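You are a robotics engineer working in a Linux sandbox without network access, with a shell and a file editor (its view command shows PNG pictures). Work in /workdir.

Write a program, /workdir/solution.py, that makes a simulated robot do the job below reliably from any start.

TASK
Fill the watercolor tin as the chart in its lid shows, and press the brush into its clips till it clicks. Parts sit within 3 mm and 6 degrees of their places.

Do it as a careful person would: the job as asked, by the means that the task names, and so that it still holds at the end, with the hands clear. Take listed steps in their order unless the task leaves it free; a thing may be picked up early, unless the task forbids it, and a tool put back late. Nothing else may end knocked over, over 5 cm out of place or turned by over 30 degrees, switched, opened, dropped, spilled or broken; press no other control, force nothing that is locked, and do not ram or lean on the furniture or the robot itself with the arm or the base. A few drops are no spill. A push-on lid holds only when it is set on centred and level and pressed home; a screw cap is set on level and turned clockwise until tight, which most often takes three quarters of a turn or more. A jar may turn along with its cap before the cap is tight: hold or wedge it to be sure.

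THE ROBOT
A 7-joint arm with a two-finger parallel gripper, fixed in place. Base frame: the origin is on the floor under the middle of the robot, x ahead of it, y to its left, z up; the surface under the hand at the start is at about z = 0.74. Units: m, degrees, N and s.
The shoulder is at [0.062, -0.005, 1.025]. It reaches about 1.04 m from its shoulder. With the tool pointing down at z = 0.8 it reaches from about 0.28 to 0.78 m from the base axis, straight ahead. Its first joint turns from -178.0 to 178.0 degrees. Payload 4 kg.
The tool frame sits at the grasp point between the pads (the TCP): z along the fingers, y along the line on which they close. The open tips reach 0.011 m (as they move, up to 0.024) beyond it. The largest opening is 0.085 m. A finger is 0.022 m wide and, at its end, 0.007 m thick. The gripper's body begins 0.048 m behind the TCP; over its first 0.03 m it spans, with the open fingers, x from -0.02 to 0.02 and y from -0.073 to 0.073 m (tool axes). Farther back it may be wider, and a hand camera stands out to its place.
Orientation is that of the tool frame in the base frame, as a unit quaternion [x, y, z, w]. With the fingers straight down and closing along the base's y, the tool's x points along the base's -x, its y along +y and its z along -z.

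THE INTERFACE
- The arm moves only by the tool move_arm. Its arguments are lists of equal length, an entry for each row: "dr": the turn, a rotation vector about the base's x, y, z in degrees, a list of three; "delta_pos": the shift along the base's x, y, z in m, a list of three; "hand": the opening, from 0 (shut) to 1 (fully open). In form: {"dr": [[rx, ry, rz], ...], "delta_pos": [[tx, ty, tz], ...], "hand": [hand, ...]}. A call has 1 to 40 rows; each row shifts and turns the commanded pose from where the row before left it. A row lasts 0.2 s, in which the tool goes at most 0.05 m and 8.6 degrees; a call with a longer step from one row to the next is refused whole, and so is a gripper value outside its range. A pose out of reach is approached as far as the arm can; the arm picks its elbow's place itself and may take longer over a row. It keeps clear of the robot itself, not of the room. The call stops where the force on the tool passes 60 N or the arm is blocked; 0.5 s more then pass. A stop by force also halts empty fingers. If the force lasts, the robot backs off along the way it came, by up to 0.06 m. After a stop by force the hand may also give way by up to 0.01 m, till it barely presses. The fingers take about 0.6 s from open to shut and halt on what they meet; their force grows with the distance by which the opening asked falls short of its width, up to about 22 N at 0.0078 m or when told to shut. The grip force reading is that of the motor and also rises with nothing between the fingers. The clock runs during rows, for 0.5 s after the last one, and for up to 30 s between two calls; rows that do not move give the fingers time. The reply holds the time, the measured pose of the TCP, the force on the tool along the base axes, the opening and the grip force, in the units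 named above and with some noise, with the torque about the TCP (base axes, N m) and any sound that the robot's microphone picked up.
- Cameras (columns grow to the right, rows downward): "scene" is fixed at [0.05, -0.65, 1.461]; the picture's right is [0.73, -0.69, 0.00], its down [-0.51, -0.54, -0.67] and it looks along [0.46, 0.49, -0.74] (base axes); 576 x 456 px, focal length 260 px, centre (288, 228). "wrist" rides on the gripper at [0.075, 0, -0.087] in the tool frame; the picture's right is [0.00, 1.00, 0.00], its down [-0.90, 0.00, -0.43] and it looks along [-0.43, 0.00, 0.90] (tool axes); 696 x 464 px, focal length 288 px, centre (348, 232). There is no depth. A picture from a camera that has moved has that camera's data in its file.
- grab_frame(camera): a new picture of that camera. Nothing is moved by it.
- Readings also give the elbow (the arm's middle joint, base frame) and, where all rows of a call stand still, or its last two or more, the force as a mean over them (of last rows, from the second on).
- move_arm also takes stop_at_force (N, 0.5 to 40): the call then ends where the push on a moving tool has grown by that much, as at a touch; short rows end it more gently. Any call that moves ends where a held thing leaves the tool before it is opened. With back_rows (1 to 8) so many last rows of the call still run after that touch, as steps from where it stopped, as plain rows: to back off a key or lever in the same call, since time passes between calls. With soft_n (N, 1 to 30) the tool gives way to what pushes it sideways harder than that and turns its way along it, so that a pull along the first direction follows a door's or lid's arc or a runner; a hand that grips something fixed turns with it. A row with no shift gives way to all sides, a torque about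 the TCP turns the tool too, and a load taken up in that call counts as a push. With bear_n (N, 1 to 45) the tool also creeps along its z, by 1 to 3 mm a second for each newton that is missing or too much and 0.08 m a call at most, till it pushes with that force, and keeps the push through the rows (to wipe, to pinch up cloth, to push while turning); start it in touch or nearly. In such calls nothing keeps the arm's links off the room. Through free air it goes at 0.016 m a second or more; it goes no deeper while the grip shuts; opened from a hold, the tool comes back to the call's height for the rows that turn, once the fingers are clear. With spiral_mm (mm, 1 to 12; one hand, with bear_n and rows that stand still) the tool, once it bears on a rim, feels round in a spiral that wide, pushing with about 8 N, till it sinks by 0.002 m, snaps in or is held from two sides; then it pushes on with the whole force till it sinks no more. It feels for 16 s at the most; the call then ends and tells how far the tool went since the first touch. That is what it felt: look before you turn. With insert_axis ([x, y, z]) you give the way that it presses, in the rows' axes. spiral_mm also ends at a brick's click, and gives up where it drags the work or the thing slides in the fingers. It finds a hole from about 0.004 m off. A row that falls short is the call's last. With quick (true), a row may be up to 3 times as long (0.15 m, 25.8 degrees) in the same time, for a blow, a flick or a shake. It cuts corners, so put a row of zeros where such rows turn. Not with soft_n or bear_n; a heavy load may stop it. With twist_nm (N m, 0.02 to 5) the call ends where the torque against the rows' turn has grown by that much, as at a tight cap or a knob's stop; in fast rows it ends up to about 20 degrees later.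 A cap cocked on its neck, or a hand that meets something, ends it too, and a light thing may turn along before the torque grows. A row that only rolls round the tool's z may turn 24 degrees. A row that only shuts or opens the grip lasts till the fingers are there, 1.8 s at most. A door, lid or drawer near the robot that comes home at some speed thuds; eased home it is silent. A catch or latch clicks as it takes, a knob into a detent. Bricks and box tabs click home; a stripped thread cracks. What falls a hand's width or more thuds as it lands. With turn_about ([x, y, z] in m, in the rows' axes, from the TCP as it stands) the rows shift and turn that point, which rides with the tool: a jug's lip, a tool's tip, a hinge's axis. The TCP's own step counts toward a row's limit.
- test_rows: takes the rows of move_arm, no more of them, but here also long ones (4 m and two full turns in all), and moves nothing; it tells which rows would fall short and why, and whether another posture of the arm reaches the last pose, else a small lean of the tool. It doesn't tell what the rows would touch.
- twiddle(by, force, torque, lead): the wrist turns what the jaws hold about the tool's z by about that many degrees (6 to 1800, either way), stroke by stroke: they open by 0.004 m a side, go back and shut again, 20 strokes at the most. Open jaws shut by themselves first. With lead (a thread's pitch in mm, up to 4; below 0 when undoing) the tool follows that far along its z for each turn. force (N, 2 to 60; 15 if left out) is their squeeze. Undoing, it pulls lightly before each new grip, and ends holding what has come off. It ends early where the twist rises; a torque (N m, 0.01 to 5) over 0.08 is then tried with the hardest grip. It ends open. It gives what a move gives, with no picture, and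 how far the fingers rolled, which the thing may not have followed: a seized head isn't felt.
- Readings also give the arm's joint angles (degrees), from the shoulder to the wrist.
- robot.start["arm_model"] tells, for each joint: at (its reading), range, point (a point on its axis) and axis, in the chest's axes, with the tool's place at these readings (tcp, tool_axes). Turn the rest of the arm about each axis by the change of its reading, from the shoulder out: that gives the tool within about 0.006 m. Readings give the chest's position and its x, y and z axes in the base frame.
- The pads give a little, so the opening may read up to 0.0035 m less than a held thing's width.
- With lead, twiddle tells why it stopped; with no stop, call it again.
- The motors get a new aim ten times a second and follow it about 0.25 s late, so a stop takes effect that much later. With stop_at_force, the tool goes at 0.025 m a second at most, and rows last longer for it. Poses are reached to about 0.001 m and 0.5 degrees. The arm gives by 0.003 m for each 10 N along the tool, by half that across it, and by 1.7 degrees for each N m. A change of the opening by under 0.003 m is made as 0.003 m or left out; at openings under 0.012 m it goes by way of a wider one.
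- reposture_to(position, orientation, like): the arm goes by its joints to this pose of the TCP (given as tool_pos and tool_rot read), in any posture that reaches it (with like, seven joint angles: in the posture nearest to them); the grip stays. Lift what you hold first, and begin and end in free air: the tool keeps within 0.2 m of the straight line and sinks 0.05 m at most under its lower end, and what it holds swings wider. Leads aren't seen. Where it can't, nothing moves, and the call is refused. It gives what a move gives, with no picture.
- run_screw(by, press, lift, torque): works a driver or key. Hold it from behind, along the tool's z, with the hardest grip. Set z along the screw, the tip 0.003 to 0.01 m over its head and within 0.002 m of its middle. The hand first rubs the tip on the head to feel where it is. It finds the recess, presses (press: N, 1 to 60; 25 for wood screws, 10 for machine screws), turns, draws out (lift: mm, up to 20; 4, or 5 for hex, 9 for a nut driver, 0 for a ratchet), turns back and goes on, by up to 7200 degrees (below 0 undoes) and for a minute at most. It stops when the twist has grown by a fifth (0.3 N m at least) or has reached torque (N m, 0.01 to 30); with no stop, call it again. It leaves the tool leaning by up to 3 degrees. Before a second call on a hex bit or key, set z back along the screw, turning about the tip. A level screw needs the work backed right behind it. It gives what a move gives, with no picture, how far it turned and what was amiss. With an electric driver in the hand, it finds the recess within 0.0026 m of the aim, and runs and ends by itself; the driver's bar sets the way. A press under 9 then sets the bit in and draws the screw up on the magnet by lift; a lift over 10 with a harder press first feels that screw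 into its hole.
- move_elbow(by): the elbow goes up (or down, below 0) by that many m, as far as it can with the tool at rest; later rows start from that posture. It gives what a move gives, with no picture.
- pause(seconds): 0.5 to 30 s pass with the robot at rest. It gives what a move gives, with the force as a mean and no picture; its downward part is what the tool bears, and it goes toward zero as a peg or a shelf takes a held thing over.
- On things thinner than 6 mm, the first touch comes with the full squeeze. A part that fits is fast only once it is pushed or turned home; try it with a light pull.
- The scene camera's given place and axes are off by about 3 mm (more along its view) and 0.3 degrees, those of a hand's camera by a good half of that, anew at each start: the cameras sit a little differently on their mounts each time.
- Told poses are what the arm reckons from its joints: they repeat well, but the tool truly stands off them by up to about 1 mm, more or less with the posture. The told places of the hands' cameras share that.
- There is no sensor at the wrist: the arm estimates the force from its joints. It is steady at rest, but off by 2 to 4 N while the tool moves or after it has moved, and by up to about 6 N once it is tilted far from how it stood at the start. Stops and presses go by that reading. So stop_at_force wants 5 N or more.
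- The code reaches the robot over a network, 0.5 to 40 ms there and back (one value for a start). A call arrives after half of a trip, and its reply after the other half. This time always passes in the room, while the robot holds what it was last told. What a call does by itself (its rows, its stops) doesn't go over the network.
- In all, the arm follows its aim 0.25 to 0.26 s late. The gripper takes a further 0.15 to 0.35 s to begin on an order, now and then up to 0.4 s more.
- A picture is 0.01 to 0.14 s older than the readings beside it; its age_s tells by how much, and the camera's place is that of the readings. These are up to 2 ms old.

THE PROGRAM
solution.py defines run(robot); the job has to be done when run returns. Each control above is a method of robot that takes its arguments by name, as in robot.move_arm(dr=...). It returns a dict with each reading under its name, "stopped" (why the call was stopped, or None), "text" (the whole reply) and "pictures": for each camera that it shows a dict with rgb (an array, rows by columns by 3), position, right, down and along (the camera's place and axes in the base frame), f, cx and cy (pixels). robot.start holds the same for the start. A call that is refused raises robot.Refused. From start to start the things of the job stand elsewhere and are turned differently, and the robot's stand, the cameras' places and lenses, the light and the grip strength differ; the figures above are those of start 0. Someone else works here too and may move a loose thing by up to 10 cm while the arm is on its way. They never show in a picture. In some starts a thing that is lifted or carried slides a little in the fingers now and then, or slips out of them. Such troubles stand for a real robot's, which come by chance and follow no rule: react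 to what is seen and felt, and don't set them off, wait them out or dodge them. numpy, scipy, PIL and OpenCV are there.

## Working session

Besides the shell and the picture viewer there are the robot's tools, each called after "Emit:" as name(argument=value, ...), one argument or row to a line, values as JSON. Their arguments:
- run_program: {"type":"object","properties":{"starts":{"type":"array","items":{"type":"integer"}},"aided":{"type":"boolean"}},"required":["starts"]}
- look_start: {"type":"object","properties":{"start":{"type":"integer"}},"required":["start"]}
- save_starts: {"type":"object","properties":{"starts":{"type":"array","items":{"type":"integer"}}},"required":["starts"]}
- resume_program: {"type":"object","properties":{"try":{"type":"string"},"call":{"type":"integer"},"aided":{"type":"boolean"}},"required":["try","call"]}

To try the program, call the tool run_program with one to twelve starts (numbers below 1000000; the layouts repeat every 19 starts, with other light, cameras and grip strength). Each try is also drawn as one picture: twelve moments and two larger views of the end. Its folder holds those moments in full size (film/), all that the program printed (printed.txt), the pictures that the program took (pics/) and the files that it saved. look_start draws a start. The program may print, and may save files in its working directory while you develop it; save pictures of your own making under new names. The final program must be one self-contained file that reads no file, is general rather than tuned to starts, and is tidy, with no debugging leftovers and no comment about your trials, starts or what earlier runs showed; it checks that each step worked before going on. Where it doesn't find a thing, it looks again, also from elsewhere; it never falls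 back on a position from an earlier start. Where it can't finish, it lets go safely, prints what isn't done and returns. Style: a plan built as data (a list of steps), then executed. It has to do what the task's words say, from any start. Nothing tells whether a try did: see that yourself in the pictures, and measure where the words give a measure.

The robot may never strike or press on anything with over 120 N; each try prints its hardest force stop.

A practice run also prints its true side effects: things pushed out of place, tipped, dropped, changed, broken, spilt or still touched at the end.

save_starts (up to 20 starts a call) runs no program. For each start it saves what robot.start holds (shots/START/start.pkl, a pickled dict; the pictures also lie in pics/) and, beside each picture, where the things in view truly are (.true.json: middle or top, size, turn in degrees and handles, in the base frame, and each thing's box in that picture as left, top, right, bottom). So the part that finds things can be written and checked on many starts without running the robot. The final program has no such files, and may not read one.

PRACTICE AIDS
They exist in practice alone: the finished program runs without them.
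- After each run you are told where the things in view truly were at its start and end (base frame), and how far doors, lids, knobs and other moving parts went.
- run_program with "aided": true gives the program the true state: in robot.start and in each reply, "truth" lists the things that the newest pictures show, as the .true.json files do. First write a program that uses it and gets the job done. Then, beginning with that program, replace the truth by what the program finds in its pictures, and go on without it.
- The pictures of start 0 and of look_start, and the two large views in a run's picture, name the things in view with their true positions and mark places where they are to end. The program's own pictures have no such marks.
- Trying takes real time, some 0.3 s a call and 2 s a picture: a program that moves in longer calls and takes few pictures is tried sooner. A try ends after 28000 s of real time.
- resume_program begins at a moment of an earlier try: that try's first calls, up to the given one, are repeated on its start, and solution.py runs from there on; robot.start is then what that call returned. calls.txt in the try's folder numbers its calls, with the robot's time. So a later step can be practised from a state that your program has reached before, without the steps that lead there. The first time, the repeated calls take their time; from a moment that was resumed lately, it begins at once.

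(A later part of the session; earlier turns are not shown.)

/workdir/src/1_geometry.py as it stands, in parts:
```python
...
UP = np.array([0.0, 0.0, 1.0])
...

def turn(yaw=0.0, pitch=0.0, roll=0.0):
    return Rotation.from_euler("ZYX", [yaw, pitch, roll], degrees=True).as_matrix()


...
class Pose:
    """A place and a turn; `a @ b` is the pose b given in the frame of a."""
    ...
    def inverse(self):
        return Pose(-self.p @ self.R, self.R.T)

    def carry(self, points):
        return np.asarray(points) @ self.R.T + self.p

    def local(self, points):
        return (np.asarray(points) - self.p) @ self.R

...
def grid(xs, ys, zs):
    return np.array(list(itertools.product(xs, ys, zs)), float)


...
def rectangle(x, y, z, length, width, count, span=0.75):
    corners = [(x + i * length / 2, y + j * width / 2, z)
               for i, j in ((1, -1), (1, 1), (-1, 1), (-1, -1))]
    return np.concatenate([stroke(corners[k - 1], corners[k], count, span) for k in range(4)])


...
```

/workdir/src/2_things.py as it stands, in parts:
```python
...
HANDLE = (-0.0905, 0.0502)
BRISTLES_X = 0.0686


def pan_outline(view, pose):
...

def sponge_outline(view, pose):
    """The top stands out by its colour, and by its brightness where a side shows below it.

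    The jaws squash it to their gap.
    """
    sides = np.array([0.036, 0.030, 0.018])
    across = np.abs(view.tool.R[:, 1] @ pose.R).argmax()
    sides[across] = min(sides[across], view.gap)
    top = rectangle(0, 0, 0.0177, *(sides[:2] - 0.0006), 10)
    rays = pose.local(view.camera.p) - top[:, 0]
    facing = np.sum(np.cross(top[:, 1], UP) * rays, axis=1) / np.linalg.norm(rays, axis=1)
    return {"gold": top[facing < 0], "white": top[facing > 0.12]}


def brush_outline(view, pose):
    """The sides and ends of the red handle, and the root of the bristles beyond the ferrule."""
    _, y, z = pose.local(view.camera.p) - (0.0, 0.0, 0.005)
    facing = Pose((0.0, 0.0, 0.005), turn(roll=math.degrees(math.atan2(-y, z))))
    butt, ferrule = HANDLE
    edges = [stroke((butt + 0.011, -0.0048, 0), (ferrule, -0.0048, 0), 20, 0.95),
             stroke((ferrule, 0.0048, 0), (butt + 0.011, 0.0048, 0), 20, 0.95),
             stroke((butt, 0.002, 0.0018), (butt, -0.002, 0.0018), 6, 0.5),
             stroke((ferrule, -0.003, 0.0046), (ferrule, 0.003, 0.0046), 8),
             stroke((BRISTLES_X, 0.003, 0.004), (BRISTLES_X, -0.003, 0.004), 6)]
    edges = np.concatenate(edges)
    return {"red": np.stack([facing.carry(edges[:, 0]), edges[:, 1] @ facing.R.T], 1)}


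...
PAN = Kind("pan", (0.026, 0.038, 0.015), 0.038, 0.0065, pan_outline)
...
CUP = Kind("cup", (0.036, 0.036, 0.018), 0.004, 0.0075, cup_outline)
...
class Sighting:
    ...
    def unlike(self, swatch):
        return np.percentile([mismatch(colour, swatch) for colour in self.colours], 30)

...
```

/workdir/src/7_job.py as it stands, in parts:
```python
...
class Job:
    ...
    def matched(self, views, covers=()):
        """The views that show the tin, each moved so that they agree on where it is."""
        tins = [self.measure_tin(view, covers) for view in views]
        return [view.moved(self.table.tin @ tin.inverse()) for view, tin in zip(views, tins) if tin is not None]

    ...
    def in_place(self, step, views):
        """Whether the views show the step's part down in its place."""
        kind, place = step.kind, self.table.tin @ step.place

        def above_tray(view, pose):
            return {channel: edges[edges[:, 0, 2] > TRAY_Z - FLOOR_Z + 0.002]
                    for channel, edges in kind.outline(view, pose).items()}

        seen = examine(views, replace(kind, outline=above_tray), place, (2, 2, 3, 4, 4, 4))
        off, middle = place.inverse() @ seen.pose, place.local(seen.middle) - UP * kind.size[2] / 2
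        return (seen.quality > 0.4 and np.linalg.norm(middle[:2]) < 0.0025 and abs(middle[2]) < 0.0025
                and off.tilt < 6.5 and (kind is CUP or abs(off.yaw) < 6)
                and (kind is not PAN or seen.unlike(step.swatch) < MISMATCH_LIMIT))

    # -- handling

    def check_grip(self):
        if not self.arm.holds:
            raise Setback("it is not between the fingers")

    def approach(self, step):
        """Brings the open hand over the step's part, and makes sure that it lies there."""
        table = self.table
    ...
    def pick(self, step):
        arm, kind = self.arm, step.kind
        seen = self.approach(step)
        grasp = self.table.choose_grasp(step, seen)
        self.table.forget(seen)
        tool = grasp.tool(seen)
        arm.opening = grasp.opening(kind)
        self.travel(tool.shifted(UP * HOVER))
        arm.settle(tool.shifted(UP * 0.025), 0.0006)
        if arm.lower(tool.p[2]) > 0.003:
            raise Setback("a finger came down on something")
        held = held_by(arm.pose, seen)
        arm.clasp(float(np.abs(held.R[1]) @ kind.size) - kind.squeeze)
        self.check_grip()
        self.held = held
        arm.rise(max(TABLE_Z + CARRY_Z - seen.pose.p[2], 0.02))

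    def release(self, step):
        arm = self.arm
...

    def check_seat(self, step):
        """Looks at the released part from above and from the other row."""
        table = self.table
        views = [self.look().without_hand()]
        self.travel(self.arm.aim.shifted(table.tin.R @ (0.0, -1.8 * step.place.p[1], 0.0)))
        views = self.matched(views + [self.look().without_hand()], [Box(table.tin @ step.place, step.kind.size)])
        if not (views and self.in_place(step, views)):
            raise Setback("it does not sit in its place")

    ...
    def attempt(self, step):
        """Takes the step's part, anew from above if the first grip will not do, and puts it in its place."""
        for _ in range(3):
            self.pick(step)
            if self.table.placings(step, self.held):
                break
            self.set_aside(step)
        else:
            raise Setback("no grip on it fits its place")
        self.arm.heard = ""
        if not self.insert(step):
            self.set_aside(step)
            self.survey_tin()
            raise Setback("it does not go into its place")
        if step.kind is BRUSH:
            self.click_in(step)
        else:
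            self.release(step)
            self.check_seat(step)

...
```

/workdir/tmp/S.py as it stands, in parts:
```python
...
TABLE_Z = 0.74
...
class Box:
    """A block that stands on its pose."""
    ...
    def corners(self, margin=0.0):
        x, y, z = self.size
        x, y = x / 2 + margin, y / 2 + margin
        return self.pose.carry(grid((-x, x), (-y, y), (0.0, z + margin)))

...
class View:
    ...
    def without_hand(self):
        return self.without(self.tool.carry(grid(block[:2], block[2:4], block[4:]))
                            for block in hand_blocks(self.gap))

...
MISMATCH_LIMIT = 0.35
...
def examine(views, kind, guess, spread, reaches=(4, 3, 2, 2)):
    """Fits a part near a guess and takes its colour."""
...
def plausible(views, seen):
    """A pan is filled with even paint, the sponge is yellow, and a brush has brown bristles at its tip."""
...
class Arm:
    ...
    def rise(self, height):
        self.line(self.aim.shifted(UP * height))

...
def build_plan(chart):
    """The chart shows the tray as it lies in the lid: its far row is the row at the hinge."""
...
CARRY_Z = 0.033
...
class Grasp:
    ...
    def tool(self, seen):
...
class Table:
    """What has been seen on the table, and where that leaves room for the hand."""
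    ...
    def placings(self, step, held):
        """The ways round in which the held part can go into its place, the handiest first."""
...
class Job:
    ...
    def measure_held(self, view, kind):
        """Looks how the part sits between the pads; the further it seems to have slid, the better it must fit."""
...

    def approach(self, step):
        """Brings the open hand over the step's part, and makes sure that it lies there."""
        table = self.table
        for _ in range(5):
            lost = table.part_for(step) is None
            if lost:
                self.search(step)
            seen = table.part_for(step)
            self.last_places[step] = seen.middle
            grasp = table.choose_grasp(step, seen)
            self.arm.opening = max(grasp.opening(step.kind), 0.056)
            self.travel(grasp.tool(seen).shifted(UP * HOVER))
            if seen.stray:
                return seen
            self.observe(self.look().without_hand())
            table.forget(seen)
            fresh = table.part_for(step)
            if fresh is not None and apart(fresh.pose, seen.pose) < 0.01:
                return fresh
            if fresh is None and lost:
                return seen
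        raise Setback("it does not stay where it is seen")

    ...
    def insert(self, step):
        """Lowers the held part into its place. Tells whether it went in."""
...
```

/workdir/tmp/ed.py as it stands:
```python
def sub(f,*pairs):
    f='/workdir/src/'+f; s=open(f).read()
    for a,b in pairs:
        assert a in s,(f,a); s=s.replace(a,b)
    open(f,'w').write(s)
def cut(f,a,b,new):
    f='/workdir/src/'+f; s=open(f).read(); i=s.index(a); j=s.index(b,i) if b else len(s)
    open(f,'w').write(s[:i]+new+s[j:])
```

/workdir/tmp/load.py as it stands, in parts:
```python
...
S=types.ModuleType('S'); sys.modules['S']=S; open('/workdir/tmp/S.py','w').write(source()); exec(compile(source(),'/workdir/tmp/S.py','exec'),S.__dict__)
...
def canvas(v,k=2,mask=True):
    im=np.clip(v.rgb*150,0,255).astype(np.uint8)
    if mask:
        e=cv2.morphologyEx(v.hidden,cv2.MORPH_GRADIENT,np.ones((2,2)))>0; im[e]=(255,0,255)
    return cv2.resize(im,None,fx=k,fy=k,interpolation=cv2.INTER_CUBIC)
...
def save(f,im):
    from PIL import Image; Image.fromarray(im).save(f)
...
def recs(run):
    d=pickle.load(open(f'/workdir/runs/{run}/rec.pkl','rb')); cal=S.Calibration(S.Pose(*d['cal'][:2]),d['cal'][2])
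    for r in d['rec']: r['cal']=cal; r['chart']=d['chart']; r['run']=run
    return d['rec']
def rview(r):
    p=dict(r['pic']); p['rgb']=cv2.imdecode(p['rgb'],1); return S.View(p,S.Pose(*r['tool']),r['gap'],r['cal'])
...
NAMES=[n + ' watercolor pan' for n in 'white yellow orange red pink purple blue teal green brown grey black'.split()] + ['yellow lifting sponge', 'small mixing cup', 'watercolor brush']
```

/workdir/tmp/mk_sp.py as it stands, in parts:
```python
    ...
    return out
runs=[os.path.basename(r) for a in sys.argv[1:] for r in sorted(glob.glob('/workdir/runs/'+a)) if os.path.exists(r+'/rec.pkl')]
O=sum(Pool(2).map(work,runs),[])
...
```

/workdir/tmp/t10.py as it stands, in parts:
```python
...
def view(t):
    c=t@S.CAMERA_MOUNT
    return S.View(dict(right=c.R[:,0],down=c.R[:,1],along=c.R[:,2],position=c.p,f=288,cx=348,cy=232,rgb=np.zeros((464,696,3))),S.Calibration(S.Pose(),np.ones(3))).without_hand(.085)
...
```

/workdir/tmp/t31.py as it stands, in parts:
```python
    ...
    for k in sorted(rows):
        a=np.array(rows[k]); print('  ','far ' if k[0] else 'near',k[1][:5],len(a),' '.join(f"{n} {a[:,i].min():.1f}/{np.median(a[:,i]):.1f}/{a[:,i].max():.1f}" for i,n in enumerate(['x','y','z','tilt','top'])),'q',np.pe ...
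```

```bash
cd /workdir && python3 - <<'E'
import sys; sys.path.insert(0,'tmp')
from ed import *
cut('2_things.py','def sponge_outline','def brush_outline','''def sponge_outline(view, pose):
    """A rounded block: its silhouette, and the creases where a dark side shows below the top.

    The jaws squash it, so between them only its two free ends count.
    """
    radius, sides = SPONGE_ROUNDING, np.array([0.036, 0.030])
    across = np.abs(view.tool.R[:, 1] @ pose.R[:, :2]).argmax()
    squashed = view.gap < sides[across]
    sides[across] = min(sides[across], view.gap)
    edges = rectangle(0, 0, 0.018 - radius, *(sides - 2 * radius), 10, 0.85)
    points, along = (edges[np.abs(edges[:, 1, across]) > 0.5] if squashed else edges).swapaxes(0, 1)
    camera, outward = pose.local(view.camera.p), np.cross(along, UP)
    facing = np.sum(outward * unit(camera - points), axis=1)
    crease = points + radius * unit(outward + UP)
    points[facing > 0, 2] = radius
    rim = points + radius * unit(np.cross(along, camera - points))
    return {"gold": np.stack([rim, along], 1), "white": np.stack([crease, along], 1)[facing > 0.12]}


''')
sub('2_things.py',('BRISTLES_X = 0.0686\n','BRISTLES_X = 0.0686\nSPONGE_ROUNDING = 0.0025\n'))
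sub('1_geometry.py',('def turn(yaw','def unit(vectors):\n    return vectors / np.linalg.norm(vectors, axis=-1, keepdims=True)\n\n\ndef turn(yaw'))
E
cd tmp; python3 mk_sp.py '013*' '015*' '012_start2[168]' '020*'; cat > t33.py <<'E'
from load import *
import sys,os
from dataclasses import replace
class J(S.Job):
    def __init__(s): pass
    def check_grip(s): pass
runs=[os.path.basename(r) for a in sys.argv[1:] for r in sorted(glob.glob('/workdir/runs/'+a)) if os.path.exists(r+'/rec.pkl')]
H=[]
for run in runs:
    R=recs(run)
    for i,r in enumerate(R):
        if r['tag']=='held' and 'sponge' in r['name'] and r['name'] in r['truth'] and R[i-1]['tag']=='approach' and S.Pose(*r['tool']).tilt<16: H.append(r)
    del R
V=[rview(r) for r in H]
O=pickle.load(open('sp.pkl','rb'))
for rad in (1.5,2,2.5,3,3.5):
    S.SPONGE_ROUNDING=rad/1000; E=[]
    for r,v in zip(H,V):
        t=r['truth'][r['name']]; j=J(); a=j.held=S.Pose(*r['held']); j.measure_held(v,S.SPONGE); T=v.tool.local(t['centre'])
        q=S.examine([v],S.SPONGE,v.tool@j.held,(.1,.1,.1,.1,.1,.1),(2,)).quality
        E.append([*((a.carry((0,0,.009))-T)*1000),*((j.held.carry((0,0,.009))-T)*1000),q,t['tilt']])
    E=np.array(E); g=E[:,7]<4
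    print('r',rad,g.sum(),'mean',E[g].mean(0).round(2),'std',E[g].std(0).round(2),'xmax',np.sort(E[g,3])[[0,1,-2,-1]].round(1))
    if rad==2.5:
        for r,e in zip(H,E):
            if abs(e[3])>1.2 or abs(e[2])>2 or e[6]<.6: print('    ',r['run'],r['n'],e.round(1))
    rows={}
    def f(view,pose): return {c:e[e[:,0,2]>0.009] for c,e in S.sponge_outline(view,pose).items()}
    for run,key,st,t,place,vs in O:
        s=S.examine(vs,replace(S.SPONGE,outline=f),place,(2,2,3,7,7,4),(5,4,3,2,2))
        off=place.inverse()@s.pose; top=off.carry(S.grid((-.018,.018),(-.015,.015),[.018]))[:,2].max()-.018
        mid=place.local(s.middle)-(0,0,.009)
        rows.setdefault((len(vs)>2,st),[]).append([*(mid*1000),off.tilt,top*1000,s.quality])
    for k in sorted(rows):
        if k[1]=='empty': continue
        a=np.array(rows[k]); print('  ','far ' if k[0] else 'near',k[1][:5],len(a),' '.join(f"{n} {a[:,i].min():.1f}/{np.median(a[:,i]):.1f}/{a[:,i].max():.1f}" for i,n in enumerate(['x','y','z','tilt','top'])),'q',np.percentile(a[:,5],[0,50,100]).round(2))
E
python3 t33.py '012*' '013*' '015*' '020*'
```

```text
Counter({('seated', True): 28, ('seated', False): 24, ('stuck', False): 15, ('stuck', True): 10, ('empty', True): 5})
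r 1.5 45 mean [-0.18  0.16 -0.93 -1.39  0.16  1.48  0.78  0.22] std [0.77 0.38 1.2  1.2  0.38 1.21 0.11 0.42] xmax [-3.4 -2.9  1.2  3.6]
   near seate 24 x -1.3/0.0/0.6 y -1.0/-0.2/0.6 z -1.9/-0.4/0.2 tilt 0.3/1.8/5.6 top -0.9/0.1/1.7 q [0.68 0.99 1.  ]
   near stuck 15 x -3.2/-0.8/2.3 y -0.6/-0.2/0.2 z 1.6/2.4/2.9 tilt 5.1/8.8/10.5 top 4.1/5.4/6.3 q [0.72 0.94 1.  ]
   far  seate 28 x -0.7/-0.1/0.5 y -0.6/-0.1/0.8 z -0.3/0.1/1.7 tilt 0.4/1.5/2.0 top 0.1/0.7/2.0 q [0.88 0.99 1.  ]
   far  stuck 10 x -2.3/-1.0/2.1 y -0.4/0.3/0.6 z 0.1/3.6/4.7 tilt 4.2/8.0/11.1 top 1.8/6.3/8.4 q [0.83 0.98 1.  ]
r 2 45 mean [-0.18  0.16 -0.93 -1.01  0.16  0.8   0.8   0.22] std [0.77 0.38 1.2  1.07 0.38 1.27 0.12 0.42] xmax [-3.2 -2.7  0.7  3.7]
   near seate 24 x -0.7/0.0/0.7 y -1.0/-0.2/0.7 z -1.7/-0.3/0.4 tilt 0.8/2.6/6.0 top -0.3/0.7/2.1 q [0.78 0.99 1.  ]
   near stuck 15 x -3.3/-0.8/2.3 y -0.7/-0.2/0.2 z 1.8/2.6/3.1 tilt 6.1/8.1/10.1 top 4.7/5.6/6.3 q [0.71 0.95 1.  ]
   far  seate 28 x -0.6/-0.1/0.5 y -0.6/-0.1/0.7 z -0.1/0.3/1.8 tilt 0.3/1.8/2.4 top 0.2/1.0/2.1 q [0.89 0.99 1.  ]
   far  stuck 10 x -2.3/-0.9/1.6 y -1.3/0.3/0.6 z 0.2/3.5/5.0 tilt 4.0/7.3/11.6 top 1.8/5.8/8.9 q [0.8  0.98 1.  ]
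r 2.5 45 mean [-0.18  0.16 -0.93 -0.61  0.16  0.15  0.83  0.22] std [0.77 0.38 1.2  0.64 0.38 0.8  0.11 0.42] xmax [-2.2 -1.8  0.6  0.7]
     012_start21 71 [-0.6 -0.1 -0.7 -1.2 -0.1  0.5  1.   0. ]
     012_start28 143 [-0.2  0.1 -0.6 -1.4  0.1  0.9  0.8  0. ]
     015_start28 17 [-0.3  0.4 -5.2  0.1  0.4 -0.8  0.7  1. ]
     015_start28 33 [-1.4 -0.  -3.7 -0.3 -0.  -1.1  0.9  1. ]
     015_start34 15 [ 0.5  0.1 -2.2 -0.6  0.1  0.2  0.7  0. ]
     015_start35 15 [-0.9 -0.1  0.  -1.8 -0.1 -0.   0.7  1. ]
     015_start35 20 [-1.6  0.4 -0.2 -1.4  0.4  0.5  0.7  0. ]
     015_start35 31 [-1.  -0.2  0.  -1.5 -0.2  1.   0.7  0. ]
     015_start35 42 [-1.9 -0.2 -1.9 -2.2 -0.2  0.9  0.8  0. ]
     015_start35 53 [-1.   0.7 -0.7 -1.3  0.7  0.2  0.7  0. ]
     015_start36 33 [ 1.   0.8  0.3 -1.3  0.8  1.1  0.9  0. ]
     020_start32 15 [ 2.1  0.   2.4 -2.9  0.   1.4  0.7 13. ]
     020_start32 17 [ 0.3 -0.1 -4.5  0.7 -0.1 -1.7  0.9  0. ]
     020_start32 45 [ 0.6 -0.1 -3.6  0.2 -0.1 -0.5  0.7  0. ]
   near seate 24 x -0.7/0.0/0.7 y -1.0/-0.3/0.7 z -1.5/0.0/0.7 tilt 1.2/3.4/6.5 top 0.1/1.2/3.1 q [0.74 0.99 1.  ]
   near stuck 15 x -3.3/-0.7/2.2 y -0.7/-0.2/0.2 z 2.0/2.8/3.3 tilt 7.3/8.0/10.8 top 5.0/5.8/6.7 q [0.71 0.94 1.  ]
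   far  seate 28 x -0.6/-0.1/0.4 y -0.6/-0.1/0.7 z 0.1/0.5/1.9 tilt 0.3/2.2/3.3 top 0.3/1.3/2.5 q [0.88 0.99 1.  ]
   far  stuck 10 x -2.2/-0.9/1.4 y -1.4/0.3/0.5 z 0.4/3.6/5.2 tilt 3.8/6.8/12.2 top 1.9/5.9/9.4 q [0.78 0.98 1.  ]
r 3 45 mean [-0.18  0.16 -0.93 -0.32  0.16 -0.34  0.82  0.22] std [0.77 0.38 1.2  0.72 0.38 0.97 0.12 0.42] xmax [-2.4 -1.2  1.1  1.1]
   near seate 24 x -0.6/0.0/0.9 y -1.0/-0.2/0.6 z -1.2/0.3/1.0 tilt 1.9/4.6/6.9 top 0.8/2.0/3.4 q [0.71 0.98 1.  ]
   near stuck 15 x -3.3/-0.7/2.2 y -0.7/-0.3/0.2 z 2.3/3.0/3.6 tilt 6.8/7.9/11.7 top 5.2/6.0/7.3 q [0.71 0.94 1.  ]
   far  seate 28 x -0.6/-0.1/0.4 y -0.6/-0.1/0.7 z 0.3/0.7/2.1 tilt 0.5/2.8/3.9 top 0.5/1.7/3.0 q [0.88 0.99 1.  ]
   far  stuck 10 x -2.2/-0.8/1.5 y -1.4/0.3/0.5 z 0.3/3.6/4.9 tilt 1.7/6.4/11.3 top 0.9/5.6/8.8 q [0.8  0.98 1.  ]
r 3.5 45 mean [-0.18  0.16 -0.93 -0.14  0.16 -0.62  0.84  0.22] std [0.77 0.38 1.2  0.74 0.38 1.   0.11 0.42] xmax [-1.6 -1.4  1.3  1.5]
   near seate 24 x -0.6/0.0/0.9 y -1.1/-0.2/0.6 z -0.9/0.6/1.3 tilt 2.6/6.0/7.4 top 1.6/2.8/3.8 q [0.71 0.96 1.  ]
   near stuck 15 x -3.3/-0.6/2.1 y -0.7/-0.2/0.1 z 2.5/3.2/3.9 tilt 6.4/7.9/12.4 top 5.3/6.3/7.7 q [0.66 0.9  1.  ]
   far  seate 28 x -0.6/-0.1/0.3 y -0.6/-0.2/0.7 z 0.5/0.8/2.3 tilt 1.1/3.3/4.4 top 0.9/2.1/3.3 q [0.88 1.   1.  ]
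   far  stuck 10 x -2.2/-0.8/1.5 y -1.5/0.3/0.5 z 0.4/3.8/5.5 tilt 1.3/6.0/13.2 top 0.9/5.7/10.3 q [0.77 0.96 1.  ]
```

```bash
cd /workdir && python3 - <<'E'
import sys; sys.path.insert(0,'tmp')
from ed import *
cut('2_things.py','def sponge_outline','def brush_outline','''def sponge_outline(view, pose):
    """A rounded block: its silhouette, and the creases where a dark side shows below the top.

    The jaws squash it, so between them only its two free ends count.
    """
    sides, (upper, lower) = np.array([0.036, 0.030]), SPONGE_ROUNDING
    across = np.abs(view.tool.R[:, 1] @ pose.R[:, :2]).argmax()
    edges = rectangle(0, 0, 0, *np.where(np.arange(2) == across, np.minimum(sides, view.gap), sides), 10)
    points, along = edges[(np.abs(edges[:, 1, across]) > 0.5) | (view.gap > sides[across])].swapaxes(0, 1)
    camera, outward = pose.local(view.camera.p), np.cross(along, UP)
    facing = np.sum(outward * unit(camera - points), axis=1, keepdims=True)
    top, foot = points + 0.018 * UP - upper * (outward + UP), points + lower * (UP - outward)
    aside = unit(np.cross(along, camera - top))
    rim, crease = np.where(facing > 0, foot + lower * aside, top + upper * aside), top + upper * unit(outward + UP)
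    return {"gold": np.stack([rim, along], 1), "white": np.stack([crease, along], 1)[facing[:, 0] > 0.12]}


''')
sub('2_things.py',('SPONGE_ROUNDING = 0.0025','SPONGE_ROUNDING = (0.0012, 0.004)'))
E
cd tmp; sed -i 's/for rad in (1.5,2,2.5,3,3.5):/for rad in ((.8,3),(.8,4),(1.3,3),(1.3,4),(1.3,5),(1.8,4)):/; s/S.SPONGE_ROUNDING=rad\/1000/S.SPONGE_ROUNDING=np.array(rad)\/1000/; s/if rad==2.5/if rad==(1.3,4)/' t33.py;  python3 t33.py '012*' '013*' '015*' '020*'
```

```text
r (0.8, 3) 45 mean [-0.18  0.16 -0.93 -1.05  0.16  1.59  0.82  0.22] std [0.77 0.38 1.2  0.83 0.38 1.2  0.08 0.42] xmax [-2.4 -2.4  0.5  1.8]
   near seate 24 x -1.8/-0.1/0.6 y -0.9/-0.1/0.6 z -1.5/-0.7/-0.0 tilt 0.4/0.9/5.7 top -1.2/-0.2/1.4 q [0.74 0.99 1.  ]
   near stuck 15 x -3.2/-0.9/2.4 y -0.5/-0.1/0.2 z 1.4/2.2/2.7 tilt 5.0/8.9/10.1 top 3.6/5.0/5.9 q [0.78 0.92 1.  ]
   far  seate 28 x -0.8/-0.1/0.6 y -0.6/-0.1/0.8 z -0.7/-0.2/1.4 tilt 0.3/1.2/1.8 top -0.3/0.2/1.8 q [0.91 0.99 1.  ]
   far  stuck 10 x -2.4/-1.1/2.1 y -0.4/0.3/0.6 z -0.2/3.3/4.5 tilt 4.6/8.6/10.5 top 1.6/6.1/7.8 q [0.79 0.98 1.  ]
r (0.8, 4) 45 mean [-0.18  0.16 -0.93 -0.43  0.16  0.94  0.86  0.22] std [0.77 0.38 1.2  0.89 0.38 1.17 0.07 0.42] xmax [-2.  -1.7  1.1  3.4]
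   near seate 24 x -1.8/-0.1/0.6 y -0.9/-0.1/0.6 z -1.5/-0.7/-0.0 tilt 0.4/0.9/5.7 top -1.2/-0.2/1.4 q [0.74 0.99 1.  ]
   near stuck 15 x -3.2/-0.9/2.4 y -0.5/-0.1/0.2 z 1.4/2.2/2.7 tilt 5.0/8.9/10.1 top 3.6/5.0/5.9 q [0.78 0.92 1.  ]
   far  seate 28 x -0.8/-0.1/0.6 y -0.6/-0.1/0.8 z -0.7/-0.2/1.4 tilt 0.3/1.2/1.8 top -0.3/0.2/1.8 q [0.91 0.99 1.  ]
   far  stuck 10 x -2.4/-1.1/2.1 y -0.4/0.3/0.6 z -0.2/3.3/4.5 tilt 4.6/8.6/10.5 top 1.6/6.1/7.8 q [0.79 0.98 1.  ]
r (1.3, 3) 45 mean [-0.18  0.16 -0.93 -0.75  0.16  0.95  0.83  0.22] std [0.77 0.38 1.2  0.97 0.38 1.21 0.09 0.42] xmax [-2.3 -2.2  0.7  3.5]
   near seate 24 x -1.4/-0.0/0.6 y -1.0/-0.2/0.5 z -1.3/-0.5/0.1 tilt 0.1/1.4/5.8 top -0.8/-0.1/1.7 q [0.68 0.99 1.  ]
   near stuck 15 x -3.2/-0.8/2.4 y -0.6/-0.2/0.2 z 1.6/2.4/2.9 tilt 5.1/8.8/10.3 top 4.0/5.3/6.2 q [0.74 0.94 1.  ]
   far  seate 28 x -0.7/-0.1/0.5 y -0.6/-0.1/0.8 z -0.4/0.0/1.5 tilt 0.4/1.4/1.9 top -0.0/0.5/1.9 q [0.91 0.99 1.  ]
   far  stuck 10 x -2.3/-1.0/2.1 y -0.4/0.3/0.6 z 0.0/3.4/4.7 tilt 4.5/7.8/10.9 top 1.8/6.1/8.3 q [0.83 0.98 1.  ]
r (1.3, 4) 45 mean [-0.18  0.16 -0.93 -0.35  0.16  0.65  0.85  0.22] std [0.77 0.38 1.2  0.91 0.38 1.11 0.07 0.42] xmax [-2.3 -2.1  1.1  3.5]
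     015_start28 17 [-0.3  0.4 -5.2  3.5  0.4 -3.9  0.7  1. ]
     015_start28 33 [-1.4 -0.  -3.7 -1.2 -0.   1.5  0.9  1. ]
     015_start28 44 [-0.5  0.1  0.1 -2.1  0.1  3.1  0.8  0. ]
     015_start34 15 [ 0.5  0.1 -2.2 -0.7  0.1  1.3  0.8  0. ]
     015_start35 15 [-0.9 -0.1  0.  -1.4 -0.1  0.2  0.8  1. ]
     015_start35 53 [-1.   0.7 -0.7 -2.3  0.7  2.4  0.8  0. ]
     020_start32 15 [ 2.1  0.   2.4 -2.6  0.   1.7  0.7 13. ]
     020_start32 17 [ 0.3 -0.1 -4.5  0.7 -0.1 -0.7  0.8  0. ]
     020_start32 45 [ 0.6 -0.1 -3.6  0.6 -0.1 -0.3  0.9  0. ]
   near seate 24 x -1.4/-0.0/0.6 y -1.0/-0.2/0.5 z -1.3/-0.5/0.1 tilt 0.1/1.4/5.8 top -0.8/-0.1/1.7 q [0.68 0.99 1.  ]
   near stuck 15 x -3.2/-0.8/2.4 y -0.6/-0.2/0.2 z 1.6/2.4/2.9 tilt 5.1/8.8/10.3 top 4.0/5.3/6.2 q [0.74 0.94 1.  ]
   far  seate 28 x -0.7/-0.1/0.5 y -0.6/-0.1/0.8 z -0.4/0.0/1.5 tilt 0.4/1.4/1.9 top -0.0/0.5/1.9 q [0.91 0.99 1.  ]
   far  stuck 10 x -2.3/-1.0/2.1 y -0.4/0.3/0.6 z 0.0/3.4/4.7 tilt 4.5/7.8/10.9 top 1.8/6.1/8.3 q [0.83 0.98 1.  ]
r (1.3, 5) 45 mean [-0.18  0.16 -0.93 -0.01  0.16  0.39  0.89  0.22] std [0.77 0.38 1.2  0.77 0.38 0.98 0.08 0.42] xmax [-2.1 -1.3  1.4  1.5]
   near seate 24 x -1.4/-0.0/0.6 y -1.0/-0.2/0.5 z -1.3/-0.5/0.1 tilt 0.1/1.4/5.8 top -0.8/-0.1/1.7 q [0.68 0.99 1.  ]
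   near stuck 15 x -3.2/-0.8/2.4 y -0.6/-0.2/0.2 z 1.6/2.4/2.9 tilt 5.1/8.8/10.3 top 4.0/5.3/6.2 q [0.74 0.94 1.  ]
   far  seate 28 x -0.7/-0.1/0.5 y -0.6/-0.1/0.8 z -0.4/0.0/1.5 tilt 0.4/1.4/1.9 top -0.0/0.5/1.9 q [0.91 0.99 1.  ]
   far  stuck 10 x -2.3/-1.0/2.1 y -0.4/0.3/0.6 z 0.0/3.4/4.7 tilt 4.5/7.8/10.9 top 1.8/6.1/8.3 q [0.83 0.98 1.  ]
r (1.8, 4) 45 mean [-0.18  0.16 -0.93 -0.24  0.16  0.28  0.84  0.22] std [0.77 0.38 1.2  0.93 0.38 1.21 0.07 0.42] xmax [-2.2 -1.6  1.4  3.6]
   near seate 24 x -0.8/0.0/0.6 y -1.0/-0.2/0.7 z -1.8/-0.3/0.3 tilt 0.6/2.3/6.0 top -0.5/0.4/2.0 q [0.75 0.99 1.  ]
   near stuck 15 x -3.3/-0.8/2.3 y -0.6/-0.2/0.2 z 1.7/2.5/3.1 tilt 5.8/8.6/10.3 top 4.5/5.5/6.5 q [0.75 0.94 1.  ]
   far  seate 28 x -0.6/-0.1/0.5 y -0.6/-0.1/0.8 z -0.2/0.2/1.7 tilt 0.3/1.7/2.3 top 0.2/0.8/2.3 q [0.91 0.99 1.  ]
   far  stuck 10 x -2.3/-1.0/2.1 y -0.4/0.3/0.6 z 0.2/3.6/4.9 tilt 4.1/7.8/11.4 top 1.8/6.3/8.7 q [0.83 0.98 1.  ]
```

```bash
cd /workdir && python3 - <<'E'
import sys; sys.path.insert(0,'tmp')
from ed import *
sub('2_things.py',('SPONGE_ROUNDING = (0.0012, 0.004)','SPONGE_ROUNDING = (0.0015, 0.005)    # of its upper and its lower edges'))
cut('7_job.py','        seen = examine(views, replace(kind, outline=above_tray)','    # -- handling','''        seen = examine(views, replace(kind, outline=above_tray), place, (2, 2, 3, 6, 6, 4), (5, 4, 3, 2, 2))
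        off, middle = place.inverse() @ seen.pose, place.local(seen.middle) - UP * kind.size[2] / 2
        proud = Box(off, kind.size).corners()[:, 2].max() - kind.size[2]
        return (plausible(views, seen) and np.linalg.norm(middle[:2]) < 0.0025 and middle[2] > -0.0025
                and proud < 0.0033 and (kind is CUP or abs(off.yaw) < 6)
                and (kind is not PAN or seen.unlike(step.swatch) < MISMATCH_LIMIT))

''')
E
cd tmp; cat > t34.py <<'E'
# in_place against truth, for all wells
from load import *
import os,sys
from multiprocessing import Pool
class J(S.Job):
    def __init__(s): pass
ex=S.examine; L={}
def examine(*a,**k): L['s']=ex(*a,**k); return L['s']
S.examine=examine
def work(run):
    try: R=recs(run)
    except TypeError: return []
    out=[]; plan=S.build_plan(R[0]['chart']); groups={}
    for i,r in enumerate(R):
        if r['tag']=='check_seat':
            key=groups.get('last') if R[i-1]['tag']=='check_seat' else r['n']; groups['last']=key; groups.setdefault(key,[]).append(r)
        elif r['tag'].startswith('tin'): groups.setdefault(r['tag'],[]).append(r)
    groups.pop('last',None)
    for key,G in groups.items():
        j=J(); j.table=S.Table(S.Pose(*G[-1]['tin']),None,plan); j.table.seated=[plan[i] for i in G[0]['seated']]
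        near=G[0]['tag']=='check_seat'; ks=[NAMES.index(G[0]['name'])] if near else range(14)
        vs=j.matched([rview(r).without_hand() for r in G],[S.Box(j.table.tin@plan[k].place,plan[k].kind.size) for k in ks if near])
        for k in ks:
            ts=[r['truth'][NAMES[k]] for r in G if r['truth'] and NAMES[k] in r['truth']]; step=plan[k]; place=j.table.tin@step.place
            at=ts and np.linalg.norm(np.array(ts[-1]['centre'][:2])-place.p[:2])<0.008
            st='empty' if not at else 'seated' if ts[-1]['centre'][2]<0.7546 and ts[-1]['tilt']%180<3 else 'stuck'
            if not vs: out.append((run,key,k,step.kind.name,near,st,None,np.zeros(7))); continue
            ok=j.in_place(step,vs); s=L['s']; off=place.inverse()@s.pose; mid=place.local(s.middle)-(0,0,step.kind.size[2]/2)
            out.append((run,key,k,step.kind.name,near,st,bool(ok),np.r_[np.linalg.norm(mid[:2])*1000,mid[2]*1000,(S.Box(off,step.kind.size).corners()[:,2].max()-step.kind.size[2])*1000,off.yaw,s.quality,s.mottle,s.unlike(step.swatch) if k<12 else 0]))
    return out
runs=[os.path.basename(r) for a in sys.argv[1:] for r in sorted(glob.glob('/workdir/runs/'+a)) if os.path.exists(r+'/rec.pkl')]
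O=sum(Pool(2).map(work,runs,1),[]); rows={}
for o in O: rows.setdefault(o[3:6],[]).append(o)
for k in sorted(rows):
    a=np.array([o[7] for o in rows[k]]); print(k[0],'near' if k[1] else 'far',k[2],sum(o[6] is True for o in rows[k]),'/',len(a),' '.join(f"{n} {a[:,i].min():.2f}/{np.median(a[:,i]):.2f}/{a[:,i].max():.2f}" for i,n in enumerate(['xy','z','top','yaw','q','mot','mis'])))
for o in O:
    if o[6]!=(o[5]=='seated'): print(*o[:7],o[7].round(2))
E
time python3 t34.py '012*' '013*' '015*' '020*'
```

```text
cup far empty 0 / 21 xy 0.41/0.93/2.86 z -12.23/-10.71/-2.66 top -10.89/-8.42/3.36 yaw -5.86/-0.65/3.88 q 0.18/0.34/0.39 mot 0.03/0.04/0.07 mis 0.00/0.00/0.00
cup far seated 33 / 33 xy 0.15/0.40/0.83 z 0.48/0.64/0.91 top 0.69/0.88/1.37 yaw -4.59/-0.00/2.72 q 0.88/0.93/1.00 mot 0.04/0.07/0.15 mis 0.00/0.00/0.00
cup near seated 14 / 14 xy 0.11/0.42/0.77 z 0.01/0.42/0.89 top 0.29/0.67/1.08 yaw -0.97/-0.00/0.25 q 0.89/0.95/1.00 mot 0.12/0.17/0.20 mis 0.00/0.00/0.00
pan far empty 0 / 239 xy 0.05/1.01/5.72 z -12.00/-7.61/4.82 top -11.19/-5.38/7.18 yaw -6.48/-0.05/7.37 q 0.12/0.57/0.92 mot 0.02/0.03/0.23 mis 0.02/0.49/0.95
pan far seated 406 / 409 xy 0.04/0.38/0.94 z 0.84/1.19/2.00 top 1.02/1.64/2.37 yaw -0.55/0.05/0.86 q 0.50/1.00/1.00 mot 0.00/0.01/0.04 mis 0.01/0.03/0.12
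pan near seated 165 / 166 xy 0.02/0.38/1.59 z 0.36/1.09/2.10 top 0.85/1.82/2.85 yaw -0.65/0.03/0.67 q 0.53/1.00/1.00 mot 0.01/0.02/0.07 mis 0.01/0.04/0.19
sponge far empty 0 / 6 xy 0.35/1.53/2.29 z -8.48/-5.81/-4.45 top -7.54/-4.21/-2.68 yaw -1.04/-0.09/0.29 q 0.49/0.59/0.71 mot 0.03/0.05/0.06 mis 0.00/0.00/0.00
sponge far seated 38 / 38 xy 0.04/0.52/0.79 z -0.42/0.11/1.29 top 0.08/0.60/1.52 yaw -0.28/0.31/0.88 q 0.91/0.99/1.00 mot 0.04/0.05/0.08 mis 0.00/0.00/0.00
sponge far stuck 1 / 10 xy 1.05/1.62/2.32 z -0.03/3.37/4.47 top 1.62/5.86/8.04 yaw -0.40/0.18/0.72 q 0.83/0.99/1.00 mot 0.04/0.05/0.13 mis 0.00/0.00/0.00
sponge near seated 27 / 27 xy 0.07/0.53/1.33 z -1.95/-0.47/0.20 top -1.01/0.06/1.76 yaw -0.57/0.10/1.02 q 0.68/0.99/1.00 mot 0.06/0.08/0.16 mis 0.00/0.00/0.00
sponge near stuck 0 / 15 xy 0.05/1.91/3.24 z 1.63/2.42/2.96 top 4.14/5.37/6.16 yaw -0.62/-0.16/1.51 q 0.75/0.94/1.00 mot 0.06/0.10/0.12 mis 0.00/0.00/0.00
012_start21 18 0 pan True seated False [0.34 1.2  1.93 0.51 0.52 0.01 0.02]
012_start21 tin77 0 pan False seated False [0.37 0.99 1.38 0.04 0.5  0.   0.02]
012_start21 tin85 0 pan False seated False [0.29 1.08 1.43 0.05 0.5  0.   0.01]
012_start26 tin86 0 pan False seated False [ 0.41  0.99  1.11 -0.01  0.5   0.    0.04]
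020_start32 tin25 12 sponge False stuck True [ 1.24 -0.03  1.62 -0.02  0.83  0.05  0.  ]
real	1m5.305s
user	2m5.269s
sys	0m0.717s
```

```bash
cd /workdir && python3 - <<'E'
import sys; sys.path.insert(0,'tmp')
from ed import *
sub('7_job.py',('''(2, 2, 3, 6, 6, 4), (5, 4, 3, 2, 2))
        off,''','''(2, 2, 3, 6, 6, 4), (5, 4, 3, 2, 2))
        seen.kind = kind
        off,'''),('proud < 0.0033','proud < 0.0035'))
E
cd tmp; cat t28.py; python3 t34.py '012_start2[16]' '020*' | tail -4
```

```text
from load import *
import sys,os,time,itertools
from multiprocessing import Pool
class J(S.Job):
    def __init__(s): pass
def work(a):
    run,tag=a; R=[r for r in recs(run) if r['tag']==tag]
    if len(R)<6: return
    r=R[-1]; name=r['name']; tr={}
    for x in R: tr.update(x['truth'] or {})
    if name not in tr or 'watercolor tin' not in tr: return
    plan=S.build_plan(r['chart']); step=plan[NAMES.index(name)]; t=tr[name]; tt=tr['watercolor tin']
    j=J(); j.table=tb=S.Table(S.flat(*tt['centre'][:2],.74,tt['yaw']),None,plan); tb.seated=[plan[i] for i in r['seated'] if plan[i] is not step]
    views=j.matched([rview(x).without_hand() for x in R]); tin=S.tin_box(tb.tin); seated=[b.pose.p for b in tb.seated_boxes()]
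    t0=time.process_time()
    F=S.find_strays(views,step.kind,step.swatch,lambda p: tin.distance(p)<0.025 and all(np.linalg.norm(p-q)>0.011 for q in seated))
    loc=tb.tin.local(t['centre'])*1000
    return f"{run[4:]} {tag} {name[:9]} v{len(views)} true {loc.round()} tilt {t['tilt']} cpu {time.process_time()-t0:.0f} | "+' ; '.join(f"err {1000*np.linalg.norm(s.middle-t['centre']):.1f} t{s.pose.tilt:.0f} q{s.quality:.2f} m{s.unlike(step.swatch) if step.kind is S.PAN else 0:.2f} {'S' if s.stray else 'T'}" for s in F)
J_=[]
for run in sys.argv[1:]:
    R=recs(run); seen=set()
    for tag,g in itertools.groupby(R,key=lambda r:r['tag']):
        g=list(g); tr={}
        for x in g: tr.update(x['truth'] or {})
        t=tr.get(g[0]['name']); tt=tr.get('watercolor tin')
        if not tag.startswith('tin') or not t or not tt: continue
        key=(g[0]['name'],tuple(np.round(np.array(t['centre'])/0.004)))
        if key in seen or S.tin_box(S.flat(*tt['centre'][:2],.74,tt['yaw'])).distance(np.array(t['centre']))>0.03: continue
        seen.add(key); J_.append((run,tag))
for o in Pool(2).imap(work,J_):
    if o: print(o)
sponge near stuck 0 / 1 xy 1.02/1.02/1.02 z 2.64/2.64/2.64 top 5.45/5.45/5.45 yaw -0.31/-0.31/-0.31 q 0.78/0.78/0.78 mot 0.08/0.08/0.08 mis 0.00/0.00/0.00
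020_start32 tin25 0 pan False empty True [ 2.38 -1.68  2.27  1.    0.4   0.05  0.21]
020_start32 tin25 12 sponge False stuck True [ 1.24 -0.03  1.62 -0.02  0.83  0.05  0.  ]
020_start32 tin47 0 pan False empty True [ 2.43 -1.73  2.4   0.97  0.43  0.04  0.22]
```

```bash
cd /workdir && python3 - <<'E'
import sys; sys.path.insert(0,'tmp')
from ed import *
sub('7_job.py',('np.linalg.norm(middle[:2]) < 0.0025 and middle[2] > -0.0025','np.linalg.norm(middle[:2]) < 0.002 and middle[2] > -0.0025'))
E
cd tmp; python3 t28.py 015_start28 015_start34 015_start35 015_start36 015_start37 020_start32 2>&1 | cut -c1-250; python3 t25.py '013*' '015*' '020*' | grep -i -E "sponge|FALSE"
```

```text
start28 tin24 yellow li v6 true [109. -41.  17.] tilt 10 cpu 2 | err 1.5 t8 q0.95 m0.00 T ; err 1.6 t8 q0.95 m0.00 T ; err 1.7 t8 q0.95 m0.00 T ; err 1.4 t8 q0.95 m0.00 T ; err 1.6 t8 q0.95 m0.00 T ; err 1.7 t8 q0.95 m0.00 T ; err 1.5 t8 q0.95 m0.00 
start28 tin35 yellow li v6 true [113. -41.  17.] tilt 10 cpu 1 | err 1.8 t12 q0.96 m0.00 T ; err 1.9 t12 q0.96 m0.00 T ; err 2.0 t12 q0.96 m0.00 T ; err 1.8 t12 q0.97 m0.00 T ; err 1.9 t12 q0.97 m0.00 T ; err 2.0 t12 q0.95 m0.00 T ; err 1.8 t12 q0.96
start28 tin46 yellow li v6 true [111. -41.  14.] tilt 0 cpu 2 | err 1.3 t5 q0.89 m0.00 T ; err 1.4 t5 q0.87 m0.00 T ; err 1.5 t5 q0.86 m0.00 T ; err 1.3 t5 q0.89 m0.00 T ; err 1.4 t5 q0.87 m0.00 T ; err 1.5 t5 q0.87 m0.00 T ; err 1.3 t5 q0.88 m0.00 T
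start34 tin22 yellow li v6 true [109. -41.  18.] tilt 10 cpu 3 | err 0.3 t6 q0.94 m0.00 T ; err 0.4 t6 q0.94 m0.00 T ; err 0.4 t6 q0.94 m0.00 T ; err 0.3 t6 q0.94 m0.00 T ; err 0.3 t6 q0.94 m0.00 T ; err 1.3 t6 q0.81 m0.00 T ; err 0.3 t6 q0.94 m0.00 
start34 tin33 yellow li v6 true [111. -41.  14.] tilt 0 cpu 2 | err 0.7 t1 q0.82 m0.00 T ; err 0.7 t1 q0.82 m0.00 T ; err 3.0 t12 q0.73 m0.00 T ; err 0.8 t1 q0.83 m0.00 T ; err 0.8 t1 q0.84 m0.00 T ; err 0.9 t2 q0.85 m0.00 T ; err 0.7 t1 q0.82 m0.00 
start35 tin22 yellow li v6 true [113. -41.  18.] tilt 10 cpu 3 | err 0.7 t11 q0.91 m0.00 T ; err 0.6 t11 q0.91 m0.00 T ; err 0.5 t11 q0.92 m0.00 T ; err 0.7 t11 q0.91 m0.00 T ; err 0.6 t11 q0.91 m0.00 T ; err 0.7 t11 q0.92 m0.00 T ; err 0.6 t11 q0.91
start35 tin33 yellow li v6 true [111. -41.  14.] tilt 0 cpu 3 | err 2.4 t4 q0.77 m0.00 T ; err 2.6 t4 q0.78 m0.00 T ; err 3.5 t6 q0.79 m0.00 T ; err 2.4 t4 q0.78 m0.00 T ; err 2.7 t4 q0.78 m0.00 T ; err 3.1 t5 q0.77 m0.00 T ; err 2.1 t3 q0.76 m0.00 T
start36 tin24 yellow li v6 true [110. -41.  17.] tilt 10 cpu 2 | err 2.0 t10 q0.95 m0.00 T ; err 2.0 t10 q0.95 m0.00 T ; err 2.1 t10 q0.95 m0.00 T ; err 2.0 t10 q0.96 m0.00 T ; err 2.1 t10 q0.96 m0.00 T ; err 2.0 t10 q0.93 m0.00 T ; err 2.0 t10 q0.95
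start36 tin35 yellow li v6 true [111. -41.  14.] tilt 0 cpu 2 | err 1.9 t2 q0.85 m0.00 T ; err 2.2 t3 q0.85 m0.00 T ; err 2.6 t5 q0.85 m0.00 T ; err 1.7 t0 q0.83 m0.00 T ; err 1.7 t0 q0.84 m0.00 T ; err 2.0 t3 q0.85 m0.00 T ; err 2.4 t4 q0.86 m0.00 T
start37 tin24 yellow li v6 true [108. -40.  18.] tilt 10 cpu 3 | err 0.7 t9 q0.92 m0.00 T ; err 0.8 t9 q0.92 m0.00 T ; err 0.9 t9 q0.91 m0.00 T ; err 0.9 t9 q0.91 m0.00 T ; err 0.7 t9 q0.92 m0.00 T ; err 0.8 t9 q0.92 m0.00 T ; err 0.9 t9 q0.92 m0.00 
start37 tin35 yellow li v6 true [112. -40.  17.] tilt 10 cpu 2 | err 3.2 t16 q0.91 m0.00 T ; err 3.3 t16 q0.92 m0.00 T ; err 3.2 t15 q0.87 m0.00 T ; err 2.9 t14 q0.83 m0.00 T ; err 3.0 t14 q0.84 m0.00 T ; err 3.2 t15 q0.87 m0.00 T ; err 2.9 t15 q0.89
start37 tin46 yellow li v6 true [111. -41.  14.] tilt 0 cpu 2 | err 2.9 t9 q0.87 m0.00 T ; err 3.1 t9 q0.87 m0.00 T ; err 3.4 t11 q0.85 m0.00 T ; err 3.0 t9 q0.87 m0.00 T ; err 3.1 t9 q0.87 m0.00 T ; err 4.2 t12 q0.82 m0.00 T ; err 2.9 t9 q0.86 m0.00
start32 tin25 yellow li v6 true [114. -41.  18.] tilt 10 cpu 2 | err 1.0 t9 q0.94 m0.00 T ; err 1.0 t9 q0.95 m0.00 T ; err 3.8 t7 q0.75 m0.00 T ; err 1.0 t9 q0.94 m0.00 T ; err 1.0 t9 q0.94 m0.00 T ; err 1.0 t9 q0.94 m0.00 T ; err 1.0 t9 q0.94 m0.00 
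start32 tin36 yellow li v6 true [111. -41.  14.] tilt 0 cpu 3 | err 1.2 t0 q0.84 m0.00 T ; err 2.5 t7 q0.82 m0.00 T ; err 2.6 t8 q0.82 m0.00 T ; err 1.1 t2 q0.88 m0.00 T ; err 1.1 t2 q0.88 m0.00 T ; err 2.3 t7 q0.82 m0.00 T ; err 2.4 t7 q0.82 m0.00 T
sponge  target 47 / 47 q pct [0.78 0.94 1.  ] mottle [0.15 0.2 ] err [ 0.2 -0.1  0.1  0.2] [0.6 0.5 0.1 0.4]
sponge   13 / 15 q pct [0.71 0.81 0.96] mottle [0.16 0.18] err [ 0.5 -0.2  0.1  0.2] [0.9 0.6 0.1 0.6]
013_start28 16 FALSE brush [ 0.667  0.345  0.726 -0.132  0.754  0.008]
```

```bash
cd /workdir && python3 - <<'E'
import sys; sys.path.insert(0,'tmp')
from ed import *
sub('7_job.py',('''        arm.rise(max(TABLE_Z + CARRY_Z - seen.pose.p[2], 0.02))
''','''        arm.rise(max(TABLE_Z + CARRY_Z - seen.pose.p[2], 0.02))
        return seen
'''),('''            self.pick(step)
            if self.table.placings(step, self.held):
''','''            if not self.pick(step).stray and self.table.placings(step, self.held):
'''))
E
head -22 runs/013_start23/log.txt | cut -c1-200; awk '($1>=28&&$1<=40)' runs/013_start23/moves.txt | sed -E 's/\] \[[^]]*\]/]/'; python3 - <<'E'
import sys; sys.path.insert(0,'tmp')
from load import *
R=recs('013_start23'); 
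for r in R[:3]:
    print(r['n'],r['tag'],r['truth'].get('watercolor tin'),r['truth'].get('white watercolor pan'),r['truth'].get('watercolor tin lid'))
save('tmp/o.png',np.hstack([canvas(rview(r),1,False) for r in R[:2]]))
E
```

```text
[28 t34 p13] survey tin [609.5 246.  740. ] [-88.4   0.    0. ] cal [-1.8 -0.8 -2.7] [-0.2 -0.  -0.1] [154. 143. 131.] loose 15 missing []
[28 t34 p13] == white watercolor pan
[28 t34 p13]   grasp [260, 10, 0, 0, 0.003, 0.006] r 0.755 room 2.1 cpu 0.1
[30 t50 p14]   seen [811.2  93.  747.7] 99.4 q 1.0 truth ([0.811, 0.093, 0.747], -81.0, 0) mis 0.02
[30 t50 p14]   grasp [260, 10, 0, 0, 0.003, 0.006] r 0.756 room 2.4 cpu 0.1
[36 t57 p14]   lower 0.2 drift [-0.   0.1] F -1.1
[38 t64 p14]   ASIDE
[40 t66 p15]   held change [-0.2 -0.4 -1.6] [-1.1  0.1 -0.1] gap 0.026 mid [724.1  29.  778. ] truth ([0.725, 0.029, 0.779], -96.0, 7)
[42 t69 p15]   lower 2.0 drift [0.3 0.7] F 1.1
[44 t72 p15]   grasp [0, 0, 0, 0, 0, 0.006] r 0.663 room 17.1 cpu 0.0
[46 t75 p16]   seen [725.8  29.  747.7] 85.1 q 1.0 truth ([0.726, 0.03, 0.747], -95.0, 0) mis 0.01
[46 t75 p16]   grasp [0, 0, 0, 0, 0, 0.006] r 0.665 room 16.0 cpu 0.0
[50 t81 p16]   lower -0.6 drift [0.3 0.2] F -3.2
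[54 t88 p17]   held change [ 0.6 -0.   0.7] [-0.1  0.4 -0. ] gap 0.0381 mid [647.2 366.2 782.5] truth ([0.647, 0.366, 0.781], -88.0, 0)
[61 t96 p17]   lower 0.7 drift [0.  0.1] F 2.3
[66 t99 p19]   in_place 2 pan True [0.2 0.3 1. ] [0.7 0.1 0.8] q 0.75 mis 0.01 truth ([0.652, 0.364, 0.753], -88.0, 0) white 
[66 t99 p19] == yellow watercolor pan
[66 t99 p19]   grasp [270, 21, 0, 0, 0, 0.006] r 0.79 room 8.6 cpu 0.0
[68 t101 p20]   seen [693.6 469.9 748.6] 166.6 q 1.0 truth ([0.693, 0.47, 0.747], 167.0, 0) mis 0.01
[68 t101 p20]   grasp [270, 21, 0, 0, 0, 0.006] r 0.79 room 8.0 cpu 0.0
[71 t106 p20]   lower -0.6 drift [0.3 0.5] F -0.6
[73 t108 p20]   ASIDE
29 49.7 18 [0.8075, 0.0918, 0.8452] 0.056 0.1 [-0.3, 1.1, -0.8]
31 51.5 2 [0.8074, 0.0919, 0.8451] 0.044 0.0 [-0.1, 1.1, -0.7]
32 52.6 3 [0.8079, 0.0924, 0.7999] 0.044 0.0 [-1.4, 0.7, -1.0]
33 53.6 2 [0.8081, 0.0924, 0.8002] 0.044 0.0 [-1.3, 0.7, -0.9]
34 54.5 2 [0.808, 0.0923, 0.8001] 0.044 0.0 [-1.3, 0.7, -0.9]
35 55.5 2 [0.8081, 0.0933, 0.7999] 0.044 0.1 [-1.1, 0.5, -1.3]
36 57.4 7 [0.808, 0.0931, 0.775] 0.044 0.0 [0.1, 0.7, -1.1]
37 62.9 1 [0.808, 0.0956, 0.7757] 0.0277 34.0 [-1.0, 2.8, -0.8]
38 64.0 3 [0.8066, 0.0931, 0.8057] 0.0263 33.8 [-3.7, 1.2, -3.4]
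39 66.2 6 [0.7205, 0.0297, 0.8069] 0.026 33.9 [-0.4, 0.4, -1.3]
14 approach {'name': 'watercolor tin', 'centre': [0.61, 0.247, 0.75], 'size': [0.286, 0.144, 0.021], 'yaw': -88.0, 'tilt': 0, 'foot_top_z': [0.74, 0.761]} {'name': 'white watercolor pan', 'centre': [0.811, 0.093, 0.747], 'size': [0.026, 0.038, 0.015], 'yaw': -81.0, 'tilt': 0, 'foot_top_z': [0.74, 0.755]} {'name': 'watercolor tin lid', 'centre': [0.756, 0.252, 0.743], 'moves': 'turns', 'axis': [-0.03, 1.0, 0.0], 'pivot': [0.683, 0.249, 0.754], 'now': 180.0, 'shut_open': [0.0, 180.0]}
15 held {'name': 'watercolor tin', 'centre': [0.613, 0.246, 0.75], 'size': [0.286, 0.144, 0.021], 'yaw': -89.0, 'tilt': 0, 'foot_top_z': [0.74, 0.761]} {'name': 'white watercolor pan', 'centre': [0.725, 0.029, 0.779], 'size': [0.026, 0.038, 0.015], 'yaw': -96.0, 'tilt': 7, 'foot_top_z': [0.769, 0.789]} {'name': 'watercolor tin lid', 'centre': [0.759, 0.248, 0.743], 'moves': 'turns', 'axis': [-0.02, 1.0, 0.0], 'pivot': [0.686, 0.247, 0.754], 'now': 180.0, 'shut_open': [0.0, 180.0]}
16 approach {'name': 'watercolor tin', 'centre': [0.613, 0.246, 0.75], 'size': [0.286, 0.144, 0.021], 'yaw': -89.0, 'tilt': 0, 'foot_top_z': [0.74, 0.761]} {'name': 'white watercolor pan', 'centre': [0.726, 0.03, 0.747], 'size': [0.026, 0.038, 0.015], 'yaw': -95.0, 'tilt': 0, 'foot_top_z': [0.74, 0.755]} {'name': 'watercolor tin lid', 'centre': [0.759, 0.248, 0.743], 'moves': 'turns', 'axis': [-0.02, 1.0, 0.0], 'pivot': [0.686, 0.247, 0.754], 'now': 180.0, 'shut_open': [0.0, 180.0]}
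```

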